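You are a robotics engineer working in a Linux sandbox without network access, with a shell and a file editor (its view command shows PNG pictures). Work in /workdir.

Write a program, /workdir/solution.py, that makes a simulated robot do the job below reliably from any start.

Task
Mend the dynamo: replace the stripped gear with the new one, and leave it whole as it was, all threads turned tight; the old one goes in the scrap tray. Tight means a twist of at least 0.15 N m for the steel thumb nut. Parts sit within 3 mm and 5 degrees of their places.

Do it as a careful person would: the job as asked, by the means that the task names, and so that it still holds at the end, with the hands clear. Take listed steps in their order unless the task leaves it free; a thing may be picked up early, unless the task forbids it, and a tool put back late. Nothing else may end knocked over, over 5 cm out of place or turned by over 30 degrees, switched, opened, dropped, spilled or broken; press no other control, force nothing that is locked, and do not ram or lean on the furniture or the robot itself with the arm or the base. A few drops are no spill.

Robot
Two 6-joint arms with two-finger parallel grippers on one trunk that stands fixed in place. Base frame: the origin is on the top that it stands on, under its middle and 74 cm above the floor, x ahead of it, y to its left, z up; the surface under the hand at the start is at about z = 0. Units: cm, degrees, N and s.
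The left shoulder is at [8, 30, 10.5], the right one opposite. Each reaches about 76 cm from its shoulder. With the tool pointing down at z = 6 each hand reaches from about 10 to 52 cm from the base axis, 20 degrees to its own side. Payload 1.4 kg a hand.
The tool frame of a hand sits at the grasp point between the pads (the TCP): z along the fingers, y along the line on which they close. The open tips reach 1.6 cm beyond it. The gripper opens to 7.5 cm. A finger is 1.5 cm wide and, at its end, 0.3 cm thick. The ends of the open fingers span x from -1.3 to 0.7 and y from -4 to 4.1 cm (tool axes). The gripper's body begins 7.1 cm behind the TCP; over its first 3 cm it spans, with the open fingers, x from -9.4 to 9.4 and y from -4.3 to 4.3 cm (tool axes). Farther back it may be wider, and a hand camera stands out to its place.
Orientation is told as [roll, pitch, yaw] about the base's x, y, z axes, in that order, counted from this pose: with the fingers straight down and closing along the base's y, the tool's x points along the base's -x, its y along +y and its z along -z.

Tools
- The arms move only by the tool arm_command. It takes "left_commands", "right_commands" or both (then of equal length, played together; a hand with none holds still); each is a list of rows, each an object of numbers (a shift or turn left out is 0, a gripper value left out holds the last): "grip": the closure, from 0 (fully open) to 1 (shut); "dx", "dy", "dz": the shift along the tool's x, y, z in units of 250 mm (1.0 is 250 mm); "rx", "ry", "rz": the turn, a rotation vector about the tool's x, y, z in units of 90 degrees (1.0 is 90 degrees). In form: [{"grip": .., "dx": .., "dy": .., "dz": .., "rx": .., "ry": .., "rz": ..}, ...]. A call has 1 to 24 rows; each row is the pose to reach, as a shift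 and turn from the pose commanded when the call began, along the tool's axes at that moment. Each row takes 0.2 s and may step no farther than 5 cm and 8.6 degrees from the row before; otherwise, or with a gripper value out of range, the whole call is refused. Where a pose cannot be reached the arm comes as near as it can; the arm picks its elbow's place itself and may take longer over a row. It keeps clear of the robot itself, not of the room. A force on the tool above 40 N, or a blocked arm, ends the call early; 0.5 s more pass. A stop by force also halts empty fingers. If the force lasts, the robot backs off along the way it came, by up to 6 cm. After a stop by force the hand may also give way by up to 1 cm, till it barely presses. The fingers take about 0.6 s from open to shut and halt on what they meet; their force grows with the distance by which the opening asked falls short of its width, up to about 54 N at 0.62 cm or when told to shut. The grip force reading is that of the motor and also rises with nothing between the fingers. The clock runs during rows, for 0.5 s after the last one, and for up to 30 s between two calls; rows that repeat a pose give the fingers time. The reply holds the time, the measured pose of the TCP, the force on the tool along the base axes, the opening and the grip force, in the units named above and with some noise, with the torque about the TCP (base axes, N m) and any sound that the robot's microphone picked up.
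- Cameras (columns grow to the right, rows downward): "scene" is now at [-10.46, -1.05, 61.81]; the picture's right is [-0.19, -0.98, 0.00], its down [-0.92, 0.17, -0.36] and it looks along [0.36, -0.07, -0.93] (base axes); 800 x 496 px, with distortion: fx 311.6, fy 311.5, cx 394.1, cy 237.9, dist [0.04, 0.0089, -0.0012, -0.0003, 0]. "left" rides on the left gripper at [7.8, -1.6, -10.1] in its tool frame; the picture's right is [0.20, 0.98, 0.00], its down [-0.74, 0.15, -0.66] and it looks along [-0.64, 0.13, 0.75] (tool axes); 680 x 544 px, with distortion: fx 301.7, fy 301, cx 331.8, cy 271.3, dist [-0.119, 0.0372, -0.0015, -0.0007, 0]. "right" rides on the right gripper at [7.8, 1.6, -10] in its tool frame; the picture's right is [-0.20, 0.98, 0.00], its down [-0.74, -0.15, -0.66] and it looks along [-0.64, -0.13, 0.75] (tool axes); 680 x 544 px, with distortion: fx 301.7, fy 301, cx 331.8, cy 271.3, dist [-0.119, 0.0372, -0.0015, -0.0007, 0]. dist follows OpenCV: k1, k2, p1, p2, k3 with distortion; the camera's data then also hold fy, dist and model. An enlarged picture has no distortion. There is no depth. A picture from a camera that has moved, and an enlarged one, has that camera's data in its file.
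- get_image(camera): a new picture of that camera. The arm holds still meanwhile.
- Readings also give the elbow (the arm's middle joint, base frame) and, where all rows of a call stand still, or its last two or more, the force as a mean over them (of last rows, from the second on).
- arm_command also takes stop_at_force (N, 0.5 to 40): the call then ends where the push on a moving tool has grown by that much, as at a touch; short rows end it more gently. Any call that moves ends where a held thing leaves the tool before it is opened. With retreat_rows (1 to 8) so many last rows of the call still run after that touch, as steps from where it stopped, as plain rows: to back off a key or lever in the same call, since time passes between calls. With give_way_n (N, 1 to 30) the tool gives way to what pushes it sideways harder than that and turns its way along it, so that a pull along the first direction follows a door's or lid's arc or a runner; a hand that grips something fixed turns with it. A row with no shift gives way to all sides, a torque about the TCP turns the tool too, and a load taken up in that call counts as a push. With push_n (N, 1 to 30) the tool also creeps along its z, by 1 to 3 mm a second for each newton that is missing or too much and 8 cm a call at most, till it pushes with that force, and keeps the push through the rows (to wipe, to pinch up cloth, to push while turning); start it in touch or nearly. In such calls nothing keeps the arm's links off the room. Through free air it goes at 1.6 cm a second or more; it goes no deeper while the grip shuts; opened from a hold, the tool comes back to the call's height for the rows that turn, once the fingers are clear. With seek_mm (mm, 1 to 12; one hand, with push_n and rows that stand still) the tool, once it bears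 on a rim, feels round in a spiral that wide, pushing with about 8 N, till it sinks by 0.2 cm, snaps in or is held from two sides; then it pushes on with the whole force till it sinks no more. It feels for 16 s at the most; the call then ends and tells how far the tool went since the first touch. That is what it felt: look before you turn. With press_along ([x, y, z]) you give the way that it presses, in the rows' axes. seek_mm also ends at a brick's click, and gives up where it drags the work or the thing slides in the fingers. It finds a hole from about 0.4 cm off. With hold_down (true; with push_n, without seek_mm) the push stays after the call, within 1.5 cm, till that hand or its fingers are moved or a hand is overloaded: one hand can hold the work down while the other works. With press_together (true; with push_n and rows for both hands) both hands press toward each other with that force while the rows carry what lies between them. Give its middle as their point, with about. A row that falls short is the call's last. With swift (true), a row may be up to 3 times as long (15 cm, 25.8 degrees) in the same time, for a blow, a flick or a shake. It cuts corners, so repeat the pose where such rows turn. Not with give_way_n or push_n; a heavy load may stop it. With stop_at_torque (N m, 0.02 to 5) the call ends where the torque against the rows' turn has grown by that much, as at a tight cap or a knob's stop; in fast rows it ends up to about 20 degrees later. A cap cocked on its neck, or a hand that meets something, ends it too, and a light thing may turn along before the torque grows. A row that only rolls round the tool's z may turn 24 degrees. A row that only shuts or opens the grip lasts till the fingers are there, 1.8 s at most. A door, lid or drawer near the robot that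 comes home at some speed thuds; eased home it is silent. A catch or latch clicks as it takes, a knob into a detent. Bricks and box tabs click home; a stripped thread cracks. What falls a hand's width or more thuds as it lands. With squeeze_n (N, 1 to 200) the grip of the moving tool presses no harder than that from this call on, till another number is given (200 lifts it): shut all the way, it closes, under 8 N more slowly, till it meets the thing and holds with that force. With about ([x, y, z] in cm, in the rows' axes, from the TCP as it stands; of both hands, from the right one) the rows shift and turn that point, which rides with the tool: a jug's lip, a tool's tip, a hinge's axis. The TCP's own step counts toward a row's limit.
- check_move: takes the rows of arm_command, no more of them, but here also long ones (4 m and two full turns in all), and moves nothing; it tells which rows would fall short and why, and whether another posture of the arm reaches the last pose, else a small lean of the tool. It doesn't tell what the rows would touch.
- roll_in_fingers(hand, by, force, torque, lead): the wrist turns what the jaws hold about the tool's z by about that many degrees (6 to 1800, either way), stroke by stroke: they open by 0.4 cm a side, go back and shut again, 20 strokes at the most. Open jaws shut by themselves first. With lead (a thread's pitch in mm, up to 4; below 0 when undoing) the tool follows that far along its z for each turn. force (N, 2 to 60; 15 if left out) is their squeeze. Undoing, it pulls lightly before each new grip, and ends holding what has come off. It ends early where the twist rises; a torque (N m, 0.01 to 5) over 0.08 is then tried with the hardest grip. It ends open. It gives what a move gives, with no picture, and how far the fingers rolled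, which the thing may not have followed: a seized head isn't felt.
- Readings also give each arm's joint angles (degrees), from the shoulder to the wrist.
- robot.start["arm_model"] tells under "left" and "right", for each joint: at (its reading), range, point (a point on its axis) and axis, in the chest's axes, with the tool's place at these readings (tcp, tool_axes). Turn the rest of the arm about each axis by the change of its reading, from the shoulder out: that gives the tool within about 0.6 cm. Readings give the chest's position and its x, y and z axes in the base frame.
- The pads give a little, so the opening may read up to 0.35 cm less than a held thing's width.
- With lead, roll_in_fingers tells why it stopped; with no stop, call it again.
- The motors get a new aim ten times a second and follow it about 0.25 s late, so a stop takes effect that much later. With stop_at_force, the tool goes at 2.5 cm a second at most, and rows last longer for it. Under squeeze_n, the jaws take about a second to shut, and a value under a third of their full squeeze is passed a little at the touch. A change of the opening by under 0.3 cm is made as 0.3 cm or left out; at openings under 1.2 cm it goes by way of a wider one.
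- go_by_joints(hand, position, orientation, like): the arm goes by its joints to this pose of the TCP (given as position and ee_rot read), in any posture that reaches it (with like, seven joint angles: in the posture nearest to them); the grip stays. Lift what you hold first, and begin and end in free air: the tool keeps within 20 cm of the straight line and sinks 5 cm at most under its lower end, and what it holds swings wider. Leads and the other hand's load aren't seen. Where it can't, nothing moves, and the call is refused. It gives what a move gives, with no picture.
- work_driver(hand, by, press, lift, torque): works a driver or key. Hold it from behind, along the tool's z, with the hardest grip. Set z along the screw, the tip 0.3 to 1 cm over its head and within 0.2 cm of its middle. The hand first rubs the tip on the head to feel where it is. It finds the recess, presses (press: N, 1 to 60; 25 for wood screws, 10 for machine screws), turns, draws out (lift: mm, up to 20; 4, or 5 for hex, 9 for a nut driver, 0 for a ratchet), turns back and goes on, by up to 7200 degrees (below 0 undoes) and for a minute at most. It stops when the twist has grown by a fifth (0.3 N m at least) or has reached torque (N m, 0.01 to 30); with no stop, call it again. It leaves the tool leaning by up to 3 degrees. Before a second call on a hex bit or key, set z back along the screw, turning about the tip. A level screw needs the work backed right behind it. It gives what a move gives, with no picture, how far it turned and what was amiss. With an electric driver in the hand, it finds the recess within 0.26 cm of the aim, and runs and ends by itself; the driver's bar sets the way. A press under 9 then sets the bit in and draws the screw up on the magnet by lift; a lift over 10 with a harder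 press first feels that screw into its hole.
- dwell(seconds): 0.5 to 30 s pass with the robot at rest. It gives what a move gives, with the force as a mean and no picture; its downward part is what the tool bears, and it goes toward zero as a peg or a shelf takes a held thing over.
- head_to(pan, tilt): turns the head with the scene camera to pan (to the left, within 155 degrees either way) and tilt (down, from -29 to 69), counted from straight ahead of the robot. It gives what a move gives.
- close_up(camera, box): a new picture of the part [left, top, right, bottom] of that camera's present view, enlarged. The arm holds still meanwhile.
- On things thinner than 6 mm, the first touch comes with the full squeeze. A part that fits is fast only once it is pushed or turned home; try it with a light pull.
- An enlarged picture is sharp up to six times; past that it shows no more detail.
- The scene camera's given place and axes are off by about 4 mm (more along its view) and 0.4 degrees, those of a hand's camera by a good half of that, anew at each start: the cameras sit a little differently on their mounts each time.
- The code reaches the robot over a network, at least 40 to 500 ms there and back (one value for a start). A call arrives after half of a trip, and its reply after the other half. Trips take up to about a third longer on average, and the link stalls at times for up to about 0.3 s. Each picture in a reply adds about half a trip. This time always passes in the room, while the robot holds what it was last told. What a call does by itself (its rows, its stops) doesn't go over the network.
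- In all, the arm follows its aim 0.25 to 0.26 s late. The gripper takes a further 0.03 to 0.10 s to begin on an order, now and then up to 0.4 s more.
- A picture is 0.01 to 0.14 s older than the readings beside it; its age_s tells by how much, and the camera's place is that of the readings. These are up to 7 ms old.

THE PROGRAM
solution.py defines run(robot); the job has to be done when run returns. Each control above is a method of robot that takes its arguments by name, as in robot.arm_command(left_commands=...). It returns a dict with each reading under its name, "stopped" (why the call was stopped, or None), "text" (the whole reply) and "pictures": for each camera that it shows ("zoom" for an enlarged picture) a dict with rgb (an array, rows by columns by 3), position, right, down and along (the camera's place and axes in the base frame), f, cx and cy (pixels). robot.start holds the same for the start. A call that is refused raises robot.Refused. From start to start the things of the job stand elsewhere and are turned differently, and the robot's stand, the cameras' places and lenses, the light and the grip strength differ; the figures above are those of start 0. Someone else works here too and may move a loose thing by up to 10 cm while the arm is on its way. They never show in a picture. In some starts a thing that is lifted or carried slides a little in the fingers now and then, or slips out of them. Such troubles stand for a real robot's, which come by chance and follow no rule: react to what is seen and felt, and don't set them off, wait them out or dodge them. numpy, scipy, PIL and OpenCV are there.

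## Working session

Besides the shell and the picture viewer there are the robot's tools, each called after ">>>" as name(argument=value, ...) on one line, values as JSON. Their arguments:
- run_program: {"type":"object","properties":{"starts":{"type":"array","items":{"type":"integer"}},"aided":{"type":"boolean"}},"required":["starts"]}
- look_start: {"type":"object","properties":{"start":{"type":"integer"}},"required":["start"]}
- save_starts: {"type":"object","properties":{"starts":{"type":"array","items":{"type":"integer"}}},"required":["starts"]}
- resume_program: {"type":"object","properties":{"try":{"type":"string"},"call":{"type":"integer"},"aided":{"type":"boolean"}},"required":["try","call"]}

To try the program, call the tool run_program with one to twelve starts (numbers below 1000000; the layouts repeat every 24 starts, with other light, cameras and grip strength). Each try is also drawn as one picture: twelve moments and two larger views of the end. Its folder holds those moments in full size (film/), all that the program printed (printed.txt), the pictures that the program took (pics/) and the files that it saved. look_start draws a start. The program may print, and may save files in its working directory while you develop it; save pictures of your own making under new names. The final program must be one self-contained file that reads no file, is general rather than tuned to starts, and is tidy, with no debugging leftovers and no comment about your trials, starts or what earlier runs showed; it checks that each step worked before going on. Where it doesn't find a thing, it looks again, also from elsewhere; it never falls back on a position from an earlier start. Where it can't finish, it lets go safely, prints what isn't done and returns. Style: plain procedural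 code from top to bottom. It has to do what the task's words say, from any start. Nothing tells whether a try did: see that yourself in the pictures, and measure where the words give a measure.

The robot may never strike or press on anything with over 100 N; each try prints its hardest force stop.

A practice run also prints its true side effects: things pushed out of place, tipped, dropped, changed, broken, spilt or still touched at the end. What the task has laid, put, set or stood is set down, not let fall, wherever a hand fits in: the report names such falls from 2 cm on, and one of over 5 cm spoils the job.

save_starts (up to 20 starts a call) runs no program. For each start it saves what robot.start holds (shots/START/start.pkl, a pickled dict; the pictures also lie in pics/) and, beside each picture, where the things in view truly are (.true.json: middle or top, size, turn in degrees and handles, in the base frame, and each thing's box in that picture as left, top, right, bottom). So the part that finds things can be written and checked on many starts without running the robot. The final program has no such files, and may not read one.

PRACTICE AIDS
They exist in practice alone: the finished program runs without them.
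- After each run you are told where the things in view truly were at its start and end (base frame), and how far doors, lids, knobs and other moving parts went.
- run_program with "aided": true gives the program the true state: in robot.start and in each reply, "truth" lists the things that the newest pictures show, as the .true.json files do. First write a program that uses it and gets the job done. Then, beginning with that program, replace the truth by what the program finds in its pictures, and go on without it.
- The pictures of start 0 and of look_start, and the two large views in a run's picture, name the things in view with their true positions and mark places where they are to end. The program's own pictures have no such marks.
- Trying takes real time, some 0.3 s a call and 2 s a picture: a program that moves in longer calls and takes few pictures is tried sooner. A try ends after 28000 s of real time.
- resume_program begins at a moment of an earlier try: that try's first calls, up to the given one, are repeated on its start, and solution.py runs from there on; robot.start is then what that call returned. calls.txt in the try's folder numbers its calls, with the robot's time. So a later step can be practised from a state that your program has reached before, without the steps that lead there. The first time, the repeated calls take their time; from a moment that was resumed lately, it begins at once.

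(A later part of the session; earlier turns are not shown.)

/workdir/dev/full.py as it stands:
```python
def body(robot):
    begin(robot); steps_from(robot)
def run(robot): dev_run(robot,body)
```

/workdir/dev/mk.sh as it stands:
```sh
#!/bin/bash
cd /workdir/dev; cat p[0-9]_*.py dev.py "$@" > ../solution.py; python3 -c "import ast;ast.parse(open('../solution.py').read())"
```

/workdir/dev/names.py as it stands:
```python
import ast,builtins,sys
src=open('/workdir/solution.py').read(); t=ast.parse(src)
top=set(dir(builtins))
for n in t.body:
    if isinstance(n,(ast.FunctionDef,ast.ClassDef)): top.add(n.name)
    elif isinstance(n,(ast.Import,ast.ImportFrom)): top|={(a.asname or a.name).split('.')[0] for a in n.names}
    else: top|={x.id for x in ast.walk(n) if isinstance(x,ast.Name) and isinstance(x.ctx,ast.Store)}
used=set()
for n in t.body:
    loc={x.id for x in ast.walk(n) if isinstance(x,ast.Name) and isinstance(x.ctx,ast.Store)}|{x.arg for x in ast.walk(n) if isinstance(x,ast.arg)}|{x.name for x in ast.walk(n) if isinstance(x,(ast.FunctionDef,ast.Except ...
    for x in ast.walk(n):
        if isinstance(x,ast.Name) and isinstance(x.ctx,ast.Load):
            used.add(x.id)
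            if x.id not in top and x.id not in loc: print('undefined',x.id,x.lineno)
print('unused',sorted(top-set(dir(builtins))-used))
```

```bash
cd /workdir/dev; cat p4_handle.py
```

```text
# ---------------------------------------------------------------- handling parts

STUD = {'left': -10.0, 'right': 10.0}
ALONG = {'left': 0.0, 'right': 180.0}
SHAFT, PIN = -3.48, 1.56
PITCH, NUT_SEAT, NUT_OFF = 0.1, 6.45, 7.09
TRAVEL = 12.5
SWERVE = [pose(z=-0.4), pose(0.45, 0, -0.7, 1, 0, 2), pose(0, 0.45, -0.7, 0, 1, 2), pose(z=-0.6), pose(z=-0.3), np.eye(4)]


def home_of(hand, name):
    """A part's place in the dynamo's frame."""
    return {'knob': pose(SHAFT, 0, 6.65), 'bar': pose(0, 0, 5.98), 'nut': pose(STUD[hand], 0, NUT_SEAT)}.get(name, pose(PIN, 0, 4.0))


def over(u, v, z, yaw):
    return dynamo() @ upright(u, v, z, yaw)


def rest_pose(hand):
    return upright(21, 30 * SIDE[hand], 13, 0)


def rise(hand, z=TRAVEL, **options):
    goal = true_pose(hand)
    goal[2, 3] = z
    return move(hand, goal, **options)


def go(hand, goal, height=TRAVEL):
    """Up, across at a safe height and carefully down."""
    here = true_pose(hand)
    if np.linalg.norm(goal[:2, 3] - here[:2, 3]) > 1.5 or abs(wrap(heading(goal) - heading(here))) > 20:
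        if here[2, 3] < height - 0.5:
            rise(hand, height)
        above = pose(z=max(height - goal[2, 3], 0)) @ goal
        for station in way_round(hand, here, above) + [above] * int(goal[2, 3] < height - 0.5):
            move(hand, station)
    move(hand, goal)


def retire(hand):
    go(hand, rest_pose(hand))


def lower(hand, goal, force=6):
    """Go down the last bit slowly, till the goal or till something is met."""
    for _ in range(3):
        before = true_pose(hand)[2, 3]
        arrived = move(hand, goal, pace=0.15, stop_at_force=force)
        left = true_pose(hand)[2, 3] - goal[2, 3]
        trace('  lower', left.round(2), S['read'][hand + '_force'], arrived)
        if arrived or left < 0.5 or before - true_pose(hand)[2, 3] < 0.15:
            return


def settle(hand, aim, near=0.12):
    """Bring the open hand down to a pose that is given in the dynamo's frame, by looking and correcting."""
    for _ in range(8):
        look(hand)
        goal = dynamo() @ aim
        error = numbers(inv(true_pose(hand)) @ goal)
        trace('  settle', error.round(2))
        if np.hypot(*error[:2]) < near and abs(error[2]) < 1.5 * near and np.linalg.norm(error[3:]) < 1.2:
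            return
        if np.hypot(*error[:2]) > (1.5 if error[2] > 1.5 else 0.7):
            above = pose(z=max(10.5, aim[2, 3] + 2) - aim[2, 3]) @ goal
            rise(hand, max(above[2, 3], true_pose(hand)[2, 3]))
            go(hand, above, above[2, 3])
        elif error[2] > 1:
            move(hand, goal, pace=0.5, stop_at_force=15)
        else:
            move(hand, goal, rest=1)
            if np.linalg.norm(error[:3]) < 2.5 * near:
                return
    if np.linalg.norm(error[:3]) > 0.5:
        raise Trouble(f'the {hand} hand does not get to its place on the dynamo')


def grip(hand, name, force=None):
    if abs(shut(hand, force or PARTS[name]['force']) - PARTS[name]['width']) < 0.25:
        S['held'][hand] = name
    trace('  grip', name, opening(hand), S['read'][hand + '_finger_force'])
    return S['held'][hand] == name


def let_go(hand, name):
    S['held'][hand] = None
    set_opening(hand, PARTS[name]['width'] + 1.8)


def leave(hand, name):
    """Let go and lift the open fingers clear."""
    let_go(hand, name)
    rise(hand, max(11, true_pose(hand)[2, 3]))


def grasp_yaws(hand, name, thing):
    """The hand's headings for taking up a part or setting it down, the best first."""
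    if name == 'bar':
        return heading(thing) + np.array([0, 180])
    u, v, _ = carry(inv(dynamo()), thing[:3, 3])
    away = np.array([u - np.clip(u, -11.5, 11.5), v])
    distance, bearing = from_foot(hand, thing[:3, 3])
    turns = np.array([0, 30, -30, 60, -60, 90, -90, 120, -120, 180, 15, -15])
    if np.linalg.norm(away) < 6:
        yaw = heading(dynamo()) + np.degrees(np.arctan2(away[1], away[0]))
        turns = np.array([0, 30, -30, 180, 150, 210, 60, -60])
    elif name == 'knob':
        yaw = heading(thing)
    else:
        yaw = bearing + (45 * SIDE[hand] if distance < 18 else 0)
    if name == 'knob':
        yaw += wrap(heading(thing) - yaw, 30)
    return yaw + turns * SIDE[hand]


def grasp_pose(hand, name, thing):
    for yaw in grasp_yaws(hand, name, thing):
        grasp = upright(*thing[:3, 3] + [0, 0, PARTS[name]['tips'] + TIP], yaw)
        if reachable(hand, grasp):
            return grasp
    raise Trouble(f'the {name} is out of reach')


def viewpoints(hand, name, near):
    """Poses from which the hand's camera sees a place: from straight above, then from round about."""
    views = []
    for shift in ((0, 0), (-7, 0), (6, 0), (0, -9), (0, 9), (-7, -9), (-7, 9)):
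        x, y = near[:2, 3] + shift
        distance, bearing = from_foot(hand, np.array([np.clip(x, 12 if abs(y) < 18 else 0, 28 if abs(y) < 42 else 40), y]))
        place = carry(pose(*FOOT[hand], rz=bearing), [np.clip(distance, 15, 42), 0, TRAVEL])
        for yaw in [*grasp_yaws(hand, name, near), bearing]:
            q = joints_for(hand, upright(*place, yaw))
            if joint_margin(q) > -6 and abs(q[5]) < 108:
                views.append(upright(*place, yaw))
                break
    return views


def find(hand, name):
    """Look for a part where it was last known to be and round about."""
    near = S['place'][hand, name]
    for view in viewpoints(hand, name, near):
        go(hand, view)
        pic = picture(hand)
        sight_case(hand, pic)
        found = spot(hand, pic, name, near, 15)
        if found is not None:
            S['place'][hand, name] = found
            return found
    raise Trouble(f'the {name} is not to be found')


def pick(hand, name):
    """Take up a part that lies about; give its pose in the tool frame."""
    for _ in range(5):
        let_go(hand, name)
        near = find(hand, name)
        grasp = grasp_pose(hand, name, near)
        go(hand, pose(z=4.0) @ grasp)
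        found = spot_closely(hand, name, near)
        if found is None:
            continue
        turn = wrap(heading(found) - heading(near)) if name in ('bar', 'knob') else 0
        grasp = upright(*found[:2, 3], np.clip(found[2, 3], near[2, 3] - 0.2, near[2, 3] + 0.2) + PARTS[name]['tips'] + TIP,
                        heading(grasp) + turn)
        S['place'][hand, name] = found
        move(hand, pose(z=1.0) @ grasp, pace=0.5, stop_at_force=15)
        lower(hand, grasp, 10)
        if grip(hand, name):
            rise(hand, grasp[2, 3] + 2, pace=0.7)
            held = in_hand(hand, name, DOWN @ pose(z=-TIP - PARTS[name]['tips'], rz=heading(found) - heading(grasp)))
            if held is not None:
                return held
            lower(hand, grasp)
    raise Trouble(f'the {name} could not be taken up')


def set_down(hand, name, place, goal):
    """Lower what is held till it stands at a place, and let go; goal is the hand's pose then."""
    go(hand, pose(z=1.2) @ goal, min(true_pose(hand)[2, 3], TRAVEL))
    lower(hand, pose(z=-0.45) @ goal)
    leave(hand, name)
    S['place'][hand, name] = place


def footprint(name):
    if name == 'bar':
        return lambda u, v: share((np.abs(u) < 13) & (np.abs(v) < 2.8) | (np.hypot(u, v) < 4.2))
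    return lambda u, v: share(np.hypot(u, v) < 4.2)


def bare_place(name, liked, yaws):
    """A pose on the bare table beside the left arm, near the one liked, where a part can be laid down."""
    for view in (upright(25, 44, TRAVEL, 90), upright(19, 44, TRAVEL, 60), upright(28, 41, TRAVEL, 90)):
        go('left', view)
        grid, colour, seen = plan_view(picture('left'), hand_camera('left'), 0, (5, 30), (50, 62), 0.25)
        reach = np.linalg.norm(grid[..., :2] - FOOT['left'], axis=-1)
        bias = -0.003 * np.linalg.norm(grid[..., :2] - liked, axis=-1) - ((reach < 19) | (reach > 32) | (grid[..., 1] < 40))
        score, place = best_places(grid, is_bare(colour) & seen, 14, footprint(name), yaws, bias=bias)[0]
        trace('bare', name, round(score, 3), numbers(place).round(1))
        if score > 0.92:
            return place
    raise Trouble(f'there is no room to lay the {name} down')


def pass_with_bar(goal):
    """Carry the bar lengthwise through the gap in front of the left arm's foot."""
    rise('left', 11)
    start = true_pose('left')[1, 3]
    gates = [upright(21, 22, 11, -90), upright(21, 40, 11, -62)]
    for gate in gates if goal[1, 3] > start else gates[::-1]:
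        if min(start, goal[1, 3]) - 2 < gate[1, 3] < max(start, goal[1, 3]) + 2:
            move('left', gate)


def part_pose(hand, held):
    return inv(dynamo()) @ true_pose(hand) @ held


def still_held(hand, name, held):
    """Measure anew how a part sits in the hand."""
    found = in_hand(hand, name, held)
    if found is None:
        send(hand, [np.eye(4)] * 3)
        found = in_hand(hand, name, held)
    return held if found is None else found


def hover(hand, name, held, target):
    """Hold a part at a pose in the dynamo's frame. As the joints stick, each correction ends on the same path."""
    holes = [[u, 0, 0] for u in (STUD.values() if name == 'bar' else [0])]
    for _ in range(3):
        look(hand)
        goal = dynamo() @ target @ inv(held)
        if np.linalg.norm(goal[:2, 3] - true_pose(hand)[:2, 3]) < 1.5:
            break
        go(hand, pose(z=max(11 - goal[2, 3], 1)) @ goal, 11)
    move(hand, dynamo() @ target @ inv(held), pace=1.2)
    held = still_held(hand, name, held)
    for attempt in range(7):
        step = inv(true_pose(hand)) @ dynamo() @ target @ inv(held)
        if np.linalg.norm(step[:3, 3]) > 1.5 or np.linalg.norm(numbers(step)[3:]) > 5:
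            go(hand, dynamo() @ target @ inv(held), 11)
        else:
            send(hand, [step @ swerve for swerve in SWERVE])
        look(hand)
        miss = carry(part_pose(hand, held), holes) - carry(target, holes)
        trace('  hover', miss.round(2).tolist(), numbers(inv(target) @ part_pose(hand, held))[3:].round(1))
        if np.linalg.norm(miss[:, :2], axis=1).max() < 0.05 + 0.01 * attempt:
            break
    return held


def thread_on(hand, name, held, target, depth, deep_enough):
    """Lower a held part over its pin, studs or shaft from a pose just above; give its pose in the hand."""
    for shift in ((0, 0), (0, 0), (0.08, 0), (-0.08, 0), (0, 0.08), (0, -0.08)):
        held = hover(hand, name, held, pose(*shift) @ target)
        top = true_pose(hand)[2, 3]
        lower(hand, pose(z=target[2, 3] - part_pose(hand, held)[2, 3] - depth) @ true_pose(hand), 8)
        held = still_held(hand, name, held)
        look(hand)
        trace('threaded', name, numbers(part_pose(hand, held)).round(2), S['read'][hand + '_force'])
        if part_pose(hand, held)[2, 3] < deep_enough:
            return held
        rise(hand, top + 0.2, pace=0.5)
    raise Trouble(f'the {name} does not go on')


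def yaw_at_roll(hand, place, roll):
    """The heading that the hand has over this place when its last joint reads roll."""
    yaw = heading(forward(hand, joints_for(hand, upright(*place, 0)) * [1, 1, 1, 1, 1, 0]))
    for _ in range(12):
        yaw += np.clip(roll - SIDE[hand] * joints_for(hand, upright(*place, yaw))[5], -40, 40) * 0.8
    return yaw


def stroke_ends(hand):
    """The least and the greatest heading, in the dynamo's frame, that the wrist can take on its nut."""
    place = carry(dynamo(), [STUD[hand], 0, 8.6])
    return [yaw_at_roll(hand, place, roll) - heading(dynamo()) for roll in (-111, 111)]


def turn_nut(hand, level, yaw, **options):
    """Turn the gripped nut to a heading, following its thread; give its new level, and whether the turn ran to its end."""
    start = winding(hand, true_pose(hand))

    def level_at(T):
        return np.clip(level + PITCH * (winding(hand, T) - start) / 360, NUT_SEAT, NUT_OFF + 0.06)

    height = level_at(over(STUD[hand], 0, 8.6, yaw)) + PARTS['nut']['tips'] + TIP
    arrived = move(hand, over(STUD[hand], 0, height, yaw), **options)
    loosen_dynamo(0.05, 0.25)
    show(hand, f'turned {level_at(true_pose(hand)):.2f}')
    return level_at(true_pose(hand)), arrived


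def comes_free(hand, u):
    """Lift what is gripped a little; where the case comes along, go down again."""
    look(hand)
    start, lifted = true_pose(hand)[2, 3], 0.0
    for step in (0.6, 0.6):
        send(hand, [pose(z=-step * f) for f in (0.33, 0.67, 1)])
        lifted += step
        gap = true_pose(hand)[2, 3] - start - case_raised(hand, u)
        trace(f'pulled {lifted} gap {gap:.2f}', S['read'][hand + '_force'])
        if gap < 0.4 * lifted:
            send(hand, [pose(z=lifted * f) for f in (0.33, 0.67, 1)])
            loosen_dynamo(0.1, 0.4)
            return False
    return True


def seat_level(hand, name):
    """Look from above whether a part is on its stud, pin or shaft; give its foot's level, or None."""
    home = home_of(hand, name)
    for back, turn in ((1.5, 0), (1.5, 35), (3.0, -35)):
        go(hand, dynamo() @ pose(home[0, 3], rz=ALONG[hand] + turn) @ upright(-back, 0, 11.5, 0), 11.5)
        look(hand)
        level = level_on_axis(hand, name, home)
        if level is not None:
            return level
    return None
```

```bash
cd /workdir/dev; cat p5_job.py
```

```text
# ---------------------------------------------------------------- taking apart

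def wake(hand):
    """Learn how a hand and its camera truly sit, from its own fingers and from three views of the dynamo."""
    y, z = read_pose(hand)[1:3, 3]
    move(hand, upright(22, y, max(z, 13), 0))
    for turn in (0, 30, -30):
        move(hand, rest_pose(hand) @ pose(rz=turn))
        if fit_mount(hand, picture(hand)):
            break
    else:
        raise Trouble(f'the {hand} camera does not show its fingers')
    for share_of_stud, yaw in ((0.9, -20), (0.5, 25), (0.7, 0)):
        go(hand, over(share_of_stud * STUD[hand], 0, TRAVEL + 0.5, ALONG[hand] + yaw))
        look(hand)


def take_off(hand, name, level):
    """Grip a part on the dynamo and draw it off upward; give its pose in the tool frame."""
    yaw = 200 if hand == 'right' else 0
    home = home_of(hand, name)
    aim = upright(home[0, 3], 0, level + PARTS[name]['tips'] + TIP, yaw)
    for _ in range(3):
        let_go(hand, name)
        go(hand, over(home[0, 3], 0, 11, yaw), 11)
        settle(hand, aim)
        if not grip(hand, name):
            continue
        rise(hand, aim[2, 3] + 2.2, pace=0.3)
        raised = case_raised(hand, home[0, 3])
        if raised < 0.5 or np.isinf(raised):
            rise(hand, max(11, aim[2, 3] + 3))
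            return DOWN @ pose(z=-TIP - PARTS[name]['tips'], rz=-yaw)
        lower(hand, dynamo() @ aim, 20)
    raise Trouble(f'the {name} does not come off')


def grip_nut(hand, level, yaw, force):
    let_go(hand, 'nut')
    aim = upright(STUD[hand], 0, level + PARTS['nut']['tips'] + TIP, yaw)
    if np.linalg.norm((dynamo() @ aim - true_pose(hand))[:3, 3]) < 1:
        move(hand, dynamo() @ aim, pace=1.5, spin=18, swift=True, rest=1)
    else:
        go(hand, over(STUD[hand], 0, 11, yaw), 11)
    settle(hand, aim)
    if not grip(hand, 'nut', force):
        S['place'][hand, 'nut'] = dynamo() @ home_of(hand, 'nut')
        raise Slipped(f'the {hand} hand has missed its nut')


def undo_nut(hand, level):
    """Unscrew a nut, stroke by stroke, till it lifts off; give its pose in the tool frame."""
    for stroke in range(18):
        first, last = stroke_ends(hand)
        grip_nut(hand, level, first, 200 if stroke == 0 else None)
        level, _ = turn_nut(hand, level, last, spin=10.5, swift=True)
        if level > NUT_OFF - 0.04 and comes_free(hand, STUD[hand]):
            return DOWN @ pose(z=-TIP - PARTS['nut']['tips'])
    raise Trouble('a nut does not come off')


def after_slip(hand, name, slip):
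    """Tell of a slip; give the part's level where it has stayed on its stud, pin or shaft."""
    print(slip)
    leave(hand, name)
    away = (S['place'][hand, name] - dynamo() @ home_of(hand, name))[:2, 3]
    return seat_level(hand, name) if np.linalg.norm(away) < 2.5 else None


def get_hold(hand, name, level):
    if level is None:
        return pick(hand, name)
    return undo_nut(hand, level) if name == 'nut' else take_off(hand, name, level)


def remove(hand, name, put_away):
    """Take a part off the dynamo and put it away; take it up again where it slips out."""
    level = home_of(hand, name)[2, 3]
    for _ in range(5):
        try:
            if put_away(hand, name, get_hold(hand, name, level)):
                return
            level = None
        except Slipped as slip:
            level = after_slip(hand, name, slip)
    raise Trouble(f'the {name} could not be put away')


def park(hand, name, held):
    """Stand a part at the place chosen for it, a nut on the case beside its stud."""
    place = dynamo() @ pose(0.9 * STUD[hand], 3.2, CASE_HIGH[2]) if name == 'nut' else S['parking']
    if name == 'bar':
        pass_with_bar(place)
    if name == 'nut':
        rise(hand, 10.3, pace=0.7)
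        look(hand)
    goal = grasp_pose(hand, name, place)
    set_down(hand, name, pose(*place[:3, 3], rz=heading(goal @ held)), goal)
    return True


def find_tray(hand):
    near = pose(*(S['tray'] if S['tray'] is not None else rest_pose(hand)[:2, 3]))
    for view in viewpoints(hand, 'old gear', near):
        go(hand, view, 10.5)
        pic = picture(hand)
        S['tray'] = spot_tray(pic, hand_camera(hand))
        if S['tray'] is not None:
            return pose(*S['tray'], 0.4)
    raise Trouble('the scrap tray is not to be found')


def scrap(hand, name, held):
    """Lay the old gear in the scrap tray; tell whether it is then seen there."""
    place = find_tray(hand)
    for _ in range(3):
        goal = grasp_pose(hand, name, place)
        go(hand, pose(z=4) @ goal, 10.5)
        middle = spot_tray(picture(hand), hand_camera(hand))
        if middle is not None and np.linalg.norm(middle - place[:2, 3]) < 1.5:
            break
        place = find_tray(hand)
    set_down(hand, name, place, goal)
    gear = find(hand, name)
    middle = spot_tray(picture(hand), hand_camera(hand))
    return np.linalg.norm(gear[:2, 3] - (find_tray(hand)[:2, 3] if middle is None else middle)) < 4.5


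# ---------------------------------------------------------------- putting together

def put_gear_on(hand, name, held):
    """Set the new gear on its pin with its teeth between those of the large gear."""
    go(hand, over(PIN + 2, 0, 10.5, 0), 10.5)
    look(hand)
    middle = carry(dynamo(), [SHAFT, 0, 4.6])
    pic = enlarged(hand, carry(inv(true_pose(hand)), middle), 9)
    phase, strength = tooth_phase(pic, inv(dynamo()) @ hand_camera(hand), [SHAFT, 0, 4.6], 3.0, 30,
                                  contrast(pic['soft'][..., 0], pic['soft'][..., 2]))
    trace('phase', round(phase, 1), round(strength, 3))
    held = still_held(hand, name, held)
    base = heading(DOWN @ held)
    held = thread_on(hand, name, held, pose(PIN, 0, 6.0, rz=base + wrap(9 - 1.5 * phase - base, 18)), 2.15, 5.2)
    for turn in (5, -10, 15, -20, 25, -15):
        if part_pose(hand, held)[2, 3] < 4.25:
            break
        move(hand, true_pose(hand) @ held @ pose(rz=turn) @ inv(held), spin=1.5, pivot=held[:3, 3], push_n=4)
        held = still_held(hand, name, held)
        look(hand)
        trace('wiggled', numbers(part_pose(hand, held)).round(2))
    leave(hand, name)


def put_bar_on(hand, name, held):
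    pass_with_bar(dynamo())
    go(hand, over(0, 0, 11, -heading(DOWN @ held)), 11)
    thread_on(hand, name, still_held(hand, name, held), pose(0, 0, 7.8), 2.1, 6.25)
    leave(hand, name)


def start_nut(hand, held):
    """Turn a held nut onto its stud till a light pull no longer lifts it off."""
    u = STUD[hand]
    for shift in ((0, 0), (0, 0), (0.08, 0), (-0.08, 0), (0, 0.08), (0, -0.08)):
        first, last = stroke_ends(hand)
        base = heading(DOWN @ held)
        go(hand, over(u, 0, 10.5, last), 10.5)
        held = hover(hand, 'nut', still_held(hand, 'nut', held), pose(*shift) @ pose(u, 0, 7.4, rz=last + base))
        lower(hand, pose(z=-0.6) @ true_pose(hand), 5)
        for yaw in np.linspace(last, first, 3)[1:]:
            look(hand)
            goal = dynamo() @ pose(u, 0, part_pose(hand, held)[2, 3], rz=yaw + base) @ inv(held)
            move(hand, goal, pivot=held[:3, 3], push_n=4)
            show(hand, 'starting')
        loosen_dynamo(0.05, 0.25)
        send(hand, [np.eye(4)] * 3, push_n=1)
        if not comes_free(hand, u):
            return
    raise Trouble('a nut does not take on its thread')


def twist_home(hand):
    """Turn a gripped nut on in small steps; tell whether the twist has come to well above what counts as tight."""
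    twists = []
    while len(twists) < 14 and abs(backward(hand, read_pose(hand))[5]) < 114:
        twists.append(send(hand, [pose(rz=3)] * 3)[hand + '_torque'][2])
        if len(twists) > 1 and np.mean(twists[-2:]) > 0.42:
            trace('twists', twists)
            return True
    trace('twists', twists)
    return False


def do_up_nut(hand, level):
    """Screw a started nut down, lightly gripped at first and with the hardest grip near its seat."""
    for _ in range(16):
        first, last = stroke_ends(hand)
        if level > NUT_SEAT + 0.125:
            grip_nut(hand, level, last, None)
            level, _ = turn_nut(hand, level, first, spin=10.5, swift=True)
            continue
        grip_nut(hand, level, last, 200)
        level, arrived = turn_nut(hand, level, first, stop_at_torque=0.22)
        if not arrived and twist_home(hand):
            return leave(hand, 'nut')
    raise Trouble('a nut does not get tight')


def put_nut_on(hand, name, held):
    start_nut(hand, held)
    do_up_nut(hand, NUT_OFF - 0.09)


def put_knob_on(hand, name, held):
    base = heading(DOWN @ held)
    yaw = 0 if abs(base) < 45 else base + wrap(-base, 30)
    go(hand, over(SHAFT, 0, 11.5, yaw - base), 11.5)
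    thread_on(hand, name, still_held(hand, name, held), pose(SHAFT, 0, 7.8, rz=yaw), 0.95, 7.25)
    shut(hand, 200)
    S['heard'] = ''
    for force in (24, 30, 30):
        send(hand, [np.eye(4)] * 10, push_n=force)
        show(hand, 'pushed')
        if 'snap' in S['heard']:
            break
    send(hand, [np.eye(4)] * 6, push_n=2)
    leave(hand, name)


def install(hand, name, put_on):
    """Take up a part and fit it to the dynamo, till it is seen to sit at its place."""
    level, home = None, home_of(hand, name)
    for _ in range(5):
        try:
            put_on(hand, name, get_hold(hand, name, level))
            S['place'][hand, name] = dynamo() @ home
            level = seat_level(hand, name)
            if level is not None and level < home[2, 3] + 0.2:
                return
        except Slipped as slip:
            level = after_slip(hand, name, slip)
    raise Trouble(f'the {name} could not be brought to its place')


# ---------------------------------------------------------------- the job

def survey():
    pic = prepared(S['robot'].start['pictures']['scene'])
    find_dynamo(pic)
    S['tray'] = spot_tray(pic, camera_pose(pic))
    wake('left')
    S['place']['left', 'new gear'] = pose(*rest_pose('left')[:2, 3], 0.3)
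    find('left', 'new gear')


def knob_off():
    S['parking'] = bare_place('knob', (14, 48), [0])
    remove('left', 'knob', park)


def left_nut_off():
    remove('left', 'nut', park)
    retire('left')


def right_nut_off():
    wake('right')
    remove('right', 'nut', park)
    retire('right')


def bar_off():
    S['parking'] = bare_place('bar', (28, 44), [0, 15, -15, 30])
    remove('left', 'bar', park)
    retire('left')


def old_gear_out():
    remove('right', 'old gear', scrap)
    retire('right')


def new_gear_in():
    install('left', 'new gear', put_gear_on)


def bar_on():
    install('left', 'bar', put_bar_on)


def left_nut_on():
    install('left', 'nut', put_nut_on)
    retire('left')


def right_nut_on():
    install('right', 'nut', put_nut_on)
    retire('right')


def knob_on():
    install('left', 'knob', put_knob_on)
    retire('left')


STEPS = [('finding the dynamo and the new gear', survey), ('taking the knob off', knob_off),
         ('taking the left nut off', left_nut_off), ('taking the right nut off', right_nut_off),
         ('taking the cover bar off', bar_off), ('putting the stripped gear in the scrap tray', old_gear_out),
         ('fitting the new gear', new_gear_in), ('putting the cover bar back', bar_on),
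         ('screwing the left nut tight', left_nut_on), ('screwing the right nut tight', right_nut_on),
         ('pressing the knob on', knob_on)]


def stand_down(hand):
    """Set down what the hand still holds, open it and lift it clear."""
    name = S['held'][hand]
    if name:
        S['held'][hand] = None
        goal = true_pose(hand)
        goal[2, 3] = PARTS[name]['tips'] + TIP - 0.3
        lower(hand, goal)
        let_go(hand, name)
    rise(hand, max(TRAVEL, true_pose(hand)[2, 3]))


def run(robot):
    begin(robot)
    for done, (_, step) in enumerate(STEPS):
        try:
            step()
        except (Trouble, robot.Refused) as trouble:
            print(f'Stopped, as {trouble}. Not done: ' + '; '.join(text for text, _ in STEPS[done:]) + '.')
            for hand in SIDE:
                stand_down(hand)
            return
    print('The dynamo is mended, and the stripped gear lies in the scrap tray.')
```

```bash
cd /workdir/dev; ./mk.sh full.py; python3 names.py
```

```text
undefined DBG 667
unused ['os', 'restore', 'restore_log', 'run', 'truth', 'zoom_at']
```

>>> run_program(starts=[0,2,5,11,15,16,17,18,19], aided=true)

```text
start 0: the program ran to its end; ended at 1042 s after 533 calls; force stops 0; side effects: none; picture: runs/026_start0/film.png
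truly, at the start (base frame, cm): dynamo case middle [19.1, 4.2, 3.6], turned -77.0 degrees; large gear middle [18.4, 7.7, 5.7], turned -77.0 degrees; new gear middle [21.0, 31.0, 1.3], turned 90.0 degrees; cover bar middle [19.1, 4.2, 6.2], turned -77.0 degrees; steel thumb nut middle [16.9, 14.0, 7.2], turned -77.0 degrees; steel thumb nut middle [21.3, -5.5, 7.2], turned -77.0 degrees; hand knob middle [18.4, 7.7, 7.8], turned -77.0 degrees; stripped gear middle [19.6, 2.8, 4.9], turned -68.0 degrees; scrap tray inside top [21.4, -21.1, 0.4], turned -90.0 degrees; spares tray middle [21.0, 31.0, 0.6], turned -90.0 degrees; scrap tray middle [21.4, -21.1, 1.2], turned -90.0 degrees; dynamo leaflet middle [39.5, 0.1, 13.3], turned -91.0 degrees; tape measure middle [65.0, -43.0, 3.3], turned -70.0 degrees; offcut bin middle [62.0, -58.0, 6.3], turned -90.0 degrees; orange t-shirt middle [28.9, 64.7, 3.1], its own corners (two of the hem, then the upper outer ends) [[32.1, 65.8, 0.9], [29.5, 66.5, 0.1], [23.1, 73.3, 0.1], [31.6, 54.7, 0.2]], the middle of its top edge [24.5, 63.0, 0.2], 21% lying open; magnifying glass middle [63.0, 66.0, 0.9], turned -65.0 degrees
truly, at the end (base frame, cm): dynamo case middle [19.0, 4.4, 3.6], turned -78.0 degrees; large gear middle [18.2, 7.8, 5.7], turned -77.0 degrees; new gear middle [19.3, 2.9, 4.9], turned -33.0 degrees; cover bar middle [18.9, 4.3, 6.2], turned -78.0 degrees; steel thumb nut middle [16.8, 14.1, 7.2], turned -60.0 degrees; steel thumb nut middle [21.1, -5.4, 7.2], turned 104.0 degrees; hand knob middle [18.2, 7.8, 7.8], turned -78.0 degrees; stripped gear middle [21.0, -21.2, 1.3], turned 157.0 degrees; scrap tray inside top [21.4, -21.1, 0.4], turned -90.0 degrees; spares tray middle [21.0, 31.0, 0.6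], turned -90.0 degrees; scrap tray middle [21.4, -21.1, 1.2], turned -90.0 degrees; dynamo leaflet middle [39.5, 0.1, 13.3], turned -91.0 degrees; orange t-shirt middle [28.9, 64.7, 3.1], its own corners (two of the hem, then the upper outer ends) [[32.1, 65.8, 0.9], [29.5, 66.5, 0.1], [23.1, 73.3, 0.1], [31.6, 54.7, 0.2]], the middle of its top edge [24.5, 63.0, 0.2], 21% lying open
ALL DONE

start 2: the program ran to its end; ended at 876 s after 558 calls; force stops 0; side effects: none; picture: runs/026_start2/film.png
truly, at the start (base frame, cm): dynamo case middle [17.8, 4.3, 3.6], turned -81.0 degrees; large gear middle [17.3, 7.8, 5.7], turned -81.0 degrees; new gear middle [21.0, 31.0, 1.3], turned 90.0 degrees; cover bar middle [17.8, 4.3, 6.2], turned -81.0 degrees; steel thumb nut middle [16.2, 14.2, 7.2], turned -81.0 degrees; steel thumb nut middle [19.4, -5.5, 7.2], turned -81.0 degrees; hand knob middle [17.3, 7.8, 7.8], turned -81.0 degrees; stripped gear middle [18.2, 2.8, 4.9], turned -72.0 degrees; scrap tray inside top [21.5, -19.1, 0.4], turned -87.0 degrees; spares tray middle [21.0, 31.0, 0.6], turned -90.0 degrees; scrap tray middle [21.5, -19.1, 1.2], turned -87.0 degrees; dynamo leaflet middle [40.0, 0.8, 13.3], turned -87.0 degrees; tape measure middle [65.0, -43.0, 3.3], turned -70.0 degrees; offcut bin middle [62.0, -58.0, 6.3], turned -90.0 degrees; orange t-shirt middle [28.9, 64.7, 3.1], its own corners (two of the hem, then the upper outer ends) [[32.1, 65.8, 0.9], [29.5, 66.5, 0.1], [23.1, 73.3, 0.1], [31.6, 54.7, 0.2]], the middle of its top edge [24.5, 63.0, 0.2], 21% lying open; magnifying glass middle [63.0, 66.0, 0.9], turned -65.0 degrees
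truly, at the end (base frame, cm): dynamo case middle [17.8, 4.4, 3.6], turned -82.0 degrees; large gear middle [17.2, 7.8, 5.7], turned -81.0 degrees; new gear middle [18.0, 2.8, 4.9], turned -37.0 degrees; cover bar middle [17.8, 4.4, 6.2], turned -82.0 degrees; steel thumb nut middle [16.3, 14.3, 7.2], turned -51.0 degrees; steel thumb nut middle [19.2, -5.5, 7.2], turned 108.0 degrees; hand knob middle [17.2, 7.8, 7.8], turned -82.0 degrees; stripped gear middle [21.3, -19.9, 1.3], turned -159.0 degrees; scrap tray inside top [21.5, -19.1, 0.4], turned -87.0 degrees; spares tray middle [21.0, 31.0, 0.6], turned -90.0 degrees; scrap tray middle [21.5, -19.1, 1.2], turned -87.0 degrees; dynamo leaflet middle [40.0, 0.8, 13.3], turned -87.0 degrees; orange t-shirt middle [28.9, 64.7, 3.1], its own corners (two of the hem, then the upper outer ends) [[32.1, 65.8, 0.9], [29.5, 66.5, 0.1], [23.1, 73.3, 0.1], [31.6, 54.7, 0.2]], the middle of its top edge [24.5, 63.0, 0.2], 21% lying open
the bar has slipped out of the left hand
ALL DONE

start 5: the program ran to its end; ended at 301 s after 150 calls; force stops 0; side effects: none; picture: runs/026_start5/film.png
truly, at the start (base frame, cm): dynamo case middle [18.4, 9.3, 3.6], turned -77.0 degrees; large gear middle [17.7, 12.7, 5.7], turned -77.0 degrees; new gear middle [21.0, 31.0, 1.3], turned 90.0 degrees; cover bar middle [18.4, 9.3, 6.2], turned -77.0 degrees; steel thumb nut middle [16.2, 19.1, 7.2], turned -77.0 degrees; steel thumb nut middle [20.7, -0.4, 7.2], turned -77.0 degrees; hand knob middle [17.7, 12.7, 7.8], turned -77.0 degrees; stripped gear middle [18.9, 7.9, 4.9], turned -68.0 degrees; scrap tray inside top [16.9, -11.8, 0.4], turned -3.0 degrees; spares tray middle [21.0, 31.0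, 0.6], turned -90.0 degrees; dynamo leaflet middle [40.1, -1.9, 13.3], turned -89.0 degrees; tape measure middle [65.0, -43.0, 3.3], turned -70.0 degrees; scrap tray middle [16.9, -11.8, 1.2], turned -3.0 degrees; offcut bin middle [62.0, -58.0, 6.3], turned -90.0 degrees; orange t-shirt middle [28.9, 64.7, 3.1], its own corners (two of the hem, then the upper outer ends) [[32.1, 65.8, 0.9], [29.5, 66.5, 0.1], [23.1, 73.3, 0.1], [31.6, 54.7, 0.2]], the middle of its top edge [24.5, 63.0, 0.2], 21% lying open; magnifying glass middle [63.0, 66.0, 0.9], turned -65.0 degrees
truly, at the end (base frame, cm): dynamo case middle [17.7, 9.5, 3.6], turned -74.0 degrees; large gear middle [16.8, 12.8, 5.7], turned -74.0 degrees; small gear middle [19.0, 5.1, 4.9], turned -74.0 degrees; new gear middle [21.0, 31.0, 1.3], turned 90.0 degrees; cover bar middle [17.7, 9.5, 6.2], turned -74.0 degrees; steel thumb nut middle [18.2, 19.0, 4.5], turned -49.0 degrees; steel thumb nut middle [20.6, -0.1, 7.2], turned -74.0 degrees; hand knob middle [14.4, 44.8, 1.1], turned 0.0 degrees; stripped gear middle [18.3, 8.0, 4.9], turned -65.0 degrees; scrap tray inside top [16.9, -11.8, 0.4], turned -3.0 degrees; spares tray middle [21.0, 31.0, 0.6], turned -90.0 degrees; scrap tray middle [16.9, -11.8, 1.2], turned -3.0 degrees; dynamo leaflet middle [40.1, -1.9, 13.3], turned -89.0 degrees; orange t-shirt middle [28.9, 64.7, 3.1], its own corners (two of the hem, then the upper outer ends) [[32.1, 65.8, 0.9], [29.5, 66.5, 0.1], [23.1, 73.3, 0.1], [31.6, 54.7, 0.2]], the middle of its top edge [24.5, 63.0, 0.2], 21% lying open
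the right hand has missed its nut
FAILED 3 taking the right nut off the nut is not to be found

start 11: the program ran to its end; ended at 1004 s after 531 calls; force stops 0; side effects: none; picture: runs/026_start11/film.png
truly, at the start (base frame, cm): dynamo case middle [15.2, 6.7, 3.6], turned -93.0 degrees; large gear middle [15.4, 10.2, 5.7], turned -93.0 degrees; new gear middle [21.0, 31.0, 1.3], turned 90.0 degrees; cover bar middle [15.2, 6.7, 6.2], turned -93.0 degrees; steel thumb nut middle [15.7, 16.7, 7.2], turned -93.0 degrees; steel thumb nut middle [14.8, -3.3, 7.2], turned -93.0 degrees; hand knob middle [15.4, 10.2, 7.8], turned -93.0 degrees; stripped gear middle [15.3, 5.2, 4.9], turned -84.0 degrees; scrap tray inside top [21.0, -17.5, 0.4], turned -90.0 degrees; spares tray middle [21.0, 31.0, 0.6], turned -90.0 degrees; dynamo leaflet middle [38.5, 7.7, 13.3], turned -92.0 degrees; scrap tray middle [21.0, -17.5, 1.2], turned -90.0 degrees; tape measure middle [65.0, -43.0, 3.3], turned -70.0 degrees; offcut bin middle [62.0, -58.0, 6.3], turned -90.0 degrees; orange t-shirt middle [28.9, 64.7, 3.1], its own corners (two of the hem, then the upper outer ends) [[32.1, 65.8, 0.9], [29.5, 66.5, 0.1], [23.1, 73.3, 0.1], [31.6, 54.7, 0.2]], the middle of its top edge [24.5, 63.0, 0.2], 21% lying open
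truly, at the end (base frame, cm): dynamo case middle [14.7, 6.9, 3.6], turned -91.0 degrees; large gear middle [14.8, 10.4, 5.7], turned -92.0 degrees; new gear middle [14.7, 5.3, 4.9], turned -47.0 degrees; cover bar middle [14.7, 6.9, 6.2], turned -92.0 degrees; steel thumb nut middle [15.0, 16.9, 7.2], turned -35.0 degrees; steel thumb nut middle [14.5, -3.1, 7.2], turned 119.0 degrees; hand knob middle [14.8, 10.4, 7.8], turned -92.0 degrees; stripped gear middle [20.6, -18.4, 1.3], turned -153.0 degrees; scrap tray inside top [21.0, -17.5, 0.4], turned -90.0 degrees; spares tray middle [21.0, 31.0, 0.6], turned -90.0 degrees; scrap tray middle [21.0, -17.5, 1.2], turned -90.0 degrees; dynamo leaflet middle [38.5, 7.7, 13.3], turned -92.0 degrees; orange t-shirt middle [28.9, 64.7, 3.1], its own corners (two of the hem, then the upper outer ends) [[32.1, 65.8, 0.9], [29.5, 66.5, 0.1], [23.1, 73.3, 0.1], [31.6, 54.7, 0.2]], the middle of its top edge [24.5, 63.0, 0.2], 21% lying open
ALL DONE

start 15: the program ran to its end; ended at 974 s after 594 calls; force stops 0; side effects: dynamo is still touched; picture: runs/026_start15/film.png
truly, at the start (base frame, cm): dynamo case middle [14.6, 8.0, 3.6], turned -93.0 degrees; large gear middle [14.8, 11.5, 5.7], turned -93.0 degrees; new gear middle [21.0, 36.0, 1.3], turned 90.0 degrees; cover bar middle [14.6, 8.0, 6.2], turned -93.0 degrees; steel thumb nut middle [15.2, 17.9, 7.2], turned -93.0 degrees; steel thumb nut middle [14.1, -2.0, 7.2], turned -93.0 degrees; hand knob middle [14.8, 11.5, 7.8], turned -93.0 degrees; stripped gear middle [14.7, 6.4, 4.9], turned -84.0 degrees; scrap tray inside top [21.0, -12.5, 0.4], turned -90.0 degrees; spares tray middle [21.0, 36.0, 0.6], turned -90.0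 degrees; dynamo leaflet middle [40.1, 7.4, 13.3], turned -95.0 degrees; tape measure middle [65.0, -38.0, 3.3], turned -70.0 degrees; scrap tray middle [21.0, -12.5, 1.2], turned -90.0 degrees; offcut bin middle [62.0, -53.0, 6.3], turned -90.0 degrees; orange t-shirt middle [28.9, 69.7, 3.1], its own corners (two of the hem, then the upper outer ends) [[32.1, 70.8, 0.9], [29.5, 71.5, 0.1], [23.1, 78.3, 0.1], [31.6, 59.7, 0.2]], the middle of its top edge [24.5, 68.0, 0.2], 21% lying open
truly, at the end (base frame, cm): dynamo case middle [14.5, 8.4, 3.6], turned -92.0 degrees; large gear middle [14.6, 11.8, 5.7], turned -92.0 degrees; new gear middle [14.4, 6.8, 4.9], turned -66.0 degrees; cover bar middle [14.5, 8.4, 6.2], turned -92.0 degrees; steel thumb nut middle [14.9, 18.3, 7.2], turned -14.0 degrees; steel thumb nut middle [14.1, -1.6, 7.2], turned 124.0 degrees; hand knob middle [14.6, 11.8, 7.8], turned -92.0 degrees; stripped gear middle [20.9, -13.1, 1.3], turned -139.0 degrees; scrap tray inside top [21.0, -12.5, 0.4], turned -90.0 degrees; spares tray middle [21.0, 36.0, 0.6], turned -90.0 degrees; scrap tray middle [21.0, -12.5, 1.2], turned -90.0 degrees; dynamo leaflet middle [40.1, 7.4, 13.3], turned -95.0 degrees; orange t-shirt middle [28.9, 69.7, 3.1], its own corners (two of the hem, then the upper outer ends) [[32.1, 70.8, 0.9], [29.5, 71.5, 0.1], [23.1, 78.3, 0.1], [31.6, 59.7, 0.2]], the middle of its top edge [24.5, 68.0, 0.2], 21% lying open; tape measure middle [65.0, -38.0, 3.3], turned -70.0 degrees
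ALL DONE

start 16: the program ran to its end; ended at 957 s after 541 calls; force stops 0; side effects: none; picture: runs/026_start16/film.png
truly, at the start (base frame, cm): dynamo case middle [19.1, 6.8, 3.6], turned -76.0 degrees; large gear middle [18.2, 10.2, 5.7], turned -76.0 degrees; new gear middle [21.0, 31.0, 1.3], turned 90.0 degrees; cover bar middle [19.1, 6.8, 6.2], turned -76.0 degrees; steel thumb nut middle [16.6, 16.5, 7.2], turned -76.0 degrees; steel thumb nut middle [21.5, -2.9, 7.2], turned -76.0 degrees; hand knob middle [18.2, 10.2, 7.8], turned -76.0 degrees; stripped gear middle [19.6, 5.4, 4.9], turned -67.0 degrees; scrap tray inside top [22.3, -15.1, 0.4], turned -93.0 degrees; spares tray middle [21.0, 31.0, 0.6], turned -90.0 degrees; dynamo leaflet middle [40.2, 6.4, 13.3], turned -89.0 degrees; scrap tray middle [22.3, -15.1, 1.2], turned -93.0 degrees; tape measure middle [65.0, -43.0, 3.3], turned -70.0 degrees; orange t-shirt middle [28.9, 64.7, 3.1], its own corners (two of the hem, then the upper outer ends) [[32.1, 65.8, 0.9], [29.5, 66.5, 0.1], [23.1, 73.3, 0.1], [31.6, 54.7, 0.2]], the middle of its top edge [24.5, 63.0, 0.2], 21% lying open; offcut bin middle [62.0, -58.0, 6.3], turned -90.0 degrees
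truly, at the end (base frame, cm): dynamo case middle [19.1, 7.0, 3.6], turned -77.0 degrees; large gear middle [18.3, 10.4, 5.7], turned -78.0 degrees; new gear middle [19.4, 5.5, 4.9], turned -32.0 degrees; cover bar middle [19.1, 7.0, 6.2], turned -77.0 degrees; steel thumb nut middle [16.9, 16.8, 7.2], turned -20.0 degrees; steel thumb nut middle [21.3, -2.7, 7.2], turned 90.0 degrees; hand knob middle [18.3, 10.4, 7.8], turned -78.0 degrees; stripped gear middle [22.1, -15.6, 1.3], turned -150.0 degrees; scrap tray inside top [22.3, -15.1, 0.4], turned -93.0 degrees; spares tray middle [21.0, 31.0, 0.6], turned -90.0 degrees; scrap tray middle [22.3, -15.1, 1.2], turned -93.0 degrees; dynamo leaflet middle [40.2, 6.4, 13.3], turned -89.0 degrees; orange t-shirt middle [28.9, 64.7, 3.1], its own corners (two of the hem, then the upper outer ends) [[32.1, 65.8, 0.9], [29.5, 66.5, 0.1], [23.1, 73.3, 0.1], [31.6, 54.7, 0.2]], the middle of its top edge [24.5, 63.0, 0.2], 21% lying open
ALL DONE

start 17: the program ran to its end; ended at 912 s after 537 calls; force stops 0; side effects: none; picture: runs/026_start17/film.png
truly, at the start (base frame, cm): dynamo case middle [19.2, 7.2, 3.6], turned -84.0 degrees; large gear middle [18.9, 10.7, 5.7], turned -84.0 degrees; new gear middle [21.0, 31.0, 1.3], turned 90.0 degrees; cover bar middle [19.2, 7.2, 6.2], turned -84.0 degrees; steel thumb nut middle [18.2, 17.2, 7.2], turned -84.0 degrees; steel thumb nut middle [20.2, -2.7, 7.2], turned -84.0 degrees; hand knob middle [18.9, 10.7, 7.8], turned -84.0 degrees; stripped gear middle [19.5, 5.7, 4.9], turned -75.0 degrees; scrap tray inside top [22.7, -18.0, 0.4], turned -93.0 degrees; spares tray middle [21.0, 31.0, 0.6], turned -90.0 degrees; scrap tray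 middle [22.7, -18.0, 1.2], turned -93.0 degrees; dynamo leaflet middle [39.8, -1.9, 13.3], turned -90.0 degrees; tape measure middle [65.0, -43.0, 3.3], turned -70.0 degrees; offcut bin middle [62.0, -58.0, 6.3], turned -90.0 degrees; orange t-shirt middle [28.9, 64.7, 3.1], its own corners (two of the hem, then the upper outer ends) [[32.1, 65.8, 0.9], [29.5, 66.5, 0.1], [23.1, 73.3, 0.1], [31.6, 54.7, 0.2]], the middle of its top edge [24.5, 63.0, 0.2], 21% lying open; magnifying glass middle [63.0, 66.0, 0.9], turned -65.0 degrees
truly, at the end (base frame, cm): dynamo case middle [19.1, 7.3, 3.6], turned -85.0 degrees; large gear middle [18.8, 10.8, 5.7], turned -85.0 degrees; new gear middle [19.2, 5.8, 4.9], turned -38.0 degrees; cover bar middle [19.1, 7.3, 6.2], turned -85.0 degrees; steel thumb nut middle [18.2, 17.3, 7.2], turned -47.0 degrees; steel thumb nut middle [20.0, -2.6, 7.2], turned 90.0 degrees; hand knob middle [18.8, 10.8, 7.8], turned -85.0 degrees; stripped gear middle [22.5, -18.7, 1.3], turned -156.0 degrees; scrap tray inside top [22.7, -18.0, 0.4], turned -93.0 degrees; spares tray middle [21.0, 31.0, 0.6], turned -90.0 degrees; scrap tray middle [22.7, -18.0, 1.2], turned -93.0 degrees; dynamo leaflet middle [39.8, -1.9, 13.3], turned -90.0 degrees; orange t-shirt middle [28.9, 64.7, 3.1], its own corners (two of the hem, then the upper outer ends) [[32.1, 65.8, 0.9], [29.5, 66.5, 0.1], [23.1, 73.3, 0.1], [31.6, 54.7, 0.2]], the middle of its top edge [24.5, 63.0, 0.2], 21% lying open
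ALL DONE

start 18: the program ran to its end; ended at 939 s after 551 calls; force stops 0; side effects: none; picture: runs/026_start18/film.png
truly, at the start (base frame, cm): dynamo case middle [20.0, 9.0, 3.6], turned -97.0 degrees; large gear middle [20.4, 12.5, 5.7], turned -97.0 degrees; new gear middle [21.0, 31.0, 1.3], turned 90.0 degrees; cover bar middle [20.0, 9.0, 6.2], turned -97.0 degrees; steel thumb nut middle [21.2, 18.9, 7.2], turned -97.0 degrees; steel thumb nut middle [18.8, -0.9, 7.2], turned -97.0 degrees; hand knob middle [20.4, 12.5, 7.8], turned -97.0 degrees; stripped gear middle [19.9, 7.5, 4.9], turned -88.0 degrees; scrap tray inside top [21.0, -17.5, 0.4], turned -90.0 degrees; spares tray middle [21.0, 31.0, 0.6], turned -90.0 degrees; scrap tray middle [21.0, -17.5, 1.2], turned -90.0 degrees; dynamo leaflet middle [38.5, -1.2, 13.3], turned -89.0 degrees; tape measure middle [65.0, -43.0, 3.3], turned -70.0 degrees; offcut bin middle [62.0, -58.0, 6.3], turned -90.0 degrees; orange t-shirt middle [28.9, 64.7, 3.1], its own corners (two of the hem, then the upper outer ends) [[32.1, 65.8, 0.9], [29.5, 66.5, 0.1], [23.1, 73.3, 0.1], [31.6, 54.7, 0.2]], the middle of its top edge [24.5, 63.0, 0.2], 21% lying open; magnifying glass middle [63.0, 66.0, 0.9], turned -65.0 degrees
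truly, at the end (base frame, cm): dynamo case middle [19.9, 9.0, 3.6], turned -96.0 degrees; large gear middle [20.3, 12.5, 5.7], turned -96.0 degrees; new gear middle [19.8, 7.5, 4.9], turned -51.0 degrees; cover bar middle [20.0, 9.1, 6.2], turned -96.0 degrees; steel thumb nut middle [20.9, 19.0, 7.2], turned -80.0 degrees; steel thumb nut middle [19.0, -0.9, 7.2], turned 101.0 degrees; hand knob middle [20.3, 12.5, 7.8], turned -96.0 degrees; stripped gear middle [20.6, -18.7, 1.3], turned -153.0 degrees; scrap tray inside top [21.0, -17.5, 0.4], turned -90.0 degrees; spares tray middle [21.0, 31.0, 0.6], turned -90.0 degrees; scrap tray middle [21.0, -17.5, 1.2], turned -90.0 degrees; dynamo leaflet middle [38.5, -1.2, 13.3], turned -89.0 degrees; orange t-shirt middle [28.9, 64.7, 3.1], its own corners (two of the hem, then the upper outer ends) [[32.1, 65.8, 0.9], [29.5, 66.5, 0.1], [23.1, 73.3, 0.1], [31.6, 54.7, 0.2]], the middle of its top edge [24.5, 63.0, 0.2], 21% lying open
ALL DONE

start 19: the program ran to its end; ended at 950 s after 583 calls; force stops 0; side effects: none; picture: runs/026_start19/film.png
truly, at the start (base frame, cm): dynamo case middle [12.7, 5.7, 3.6], turned -91.0 degrees; large gear middle [12.7, 9.2, 5.7], turned -91.0 degrees; new gear middle [21.0, 31.0, 1.3], turned 90.0 degrees; cover bar middle [12.7, 5.7, 6.2], turned -91.0 degrees; steel thumb nut middle [12.8, 15.7, 7.2], turned -91.0 degrees; steel thumb nut middle [12.6, -4.3, 7.2], turned -91.0 degrees; hand knob middle [12.7, 9.2, 7.8], turned -91.0 degrees; stripped gear middle [12.8, 4.2, 4.9], turned -82.0 degrees; scrap tray inside top [21.8, -20.6, 0.4], turned -93.0 degrees; spares tray middle [21.0, 31.0, 0.6], turned -90.0 degrees; scrap tray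 middle [21.8, -20.6, 1.2], turned -93.0 degrees; dynamo leaflet middle [40.1, 8.0, 13.3], turned -92.0 degrees; tape measure middle [65.0, -43.0, 3.3], turned -70.0 degrees; orange t-shirt middle [28.9, 64.7, 3.1], its own corners (two of the hem, then the upper outer ends) [[32.1, 65.8, 0.9], [29.5, 66.5, 0.1], [23.1, 73.3, 0.1], [31.6, 54.7, 0.2]], the middle of its top edge [24.5, 63.0, 0.2], 21% lying open; offcut bin middle [62.0, -58.0, 6.3], turned -90.0 degrees
truly, at the end (base frame, cm): dynamo case middle [12.9, 6.1, 3.6], turned -92.0 degrees; large gear middle [13.1, 9.6, 5.7], turned -92.0 degrees; new gear middle [12.9, 4.6, 4.9], turned -47.0 degrees; cover bar middle [12.9, 6.1, 6.2], turned -92.0 degrees; steel thumb nut middle [13.3, 16.1, 7.2], turned -25.0 degrees; steel thumb nut middle [12.6, -3.9, 7.2], turned 133.0 degrees; hand knob middle [13.1, 9.6, 7.8], turned -91.0 degrees; stripped gear middle [21.1, -21.4, 1.3], turned -161.0 degrees; scrap tray inside top [21.8, -20.6, 0.4], turned -93.0 degrees; spares tray middle [21.0, 31.0, 0.6], turned -90.0 degrees; scrap tray middle [21.8, -20.6, 1.2], turned -93.0 degrees; dynamo leaflet middle [40.1, 8.0, 13.3], turned -92.0 degrees; orange t-shirt middle [28.9, 64.7, 3.1], its own corners (two of the hem, then the upper outer ends) [[32.1, 65.8, 0.9], [29.5, 66.5, 0.1], [23.1, 73.3, 0.1], [31.6, 54.7, 0.2]], the middle of its top edge [24.5, 63.0, 0.2], 21% lying open
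ALL DONE
```

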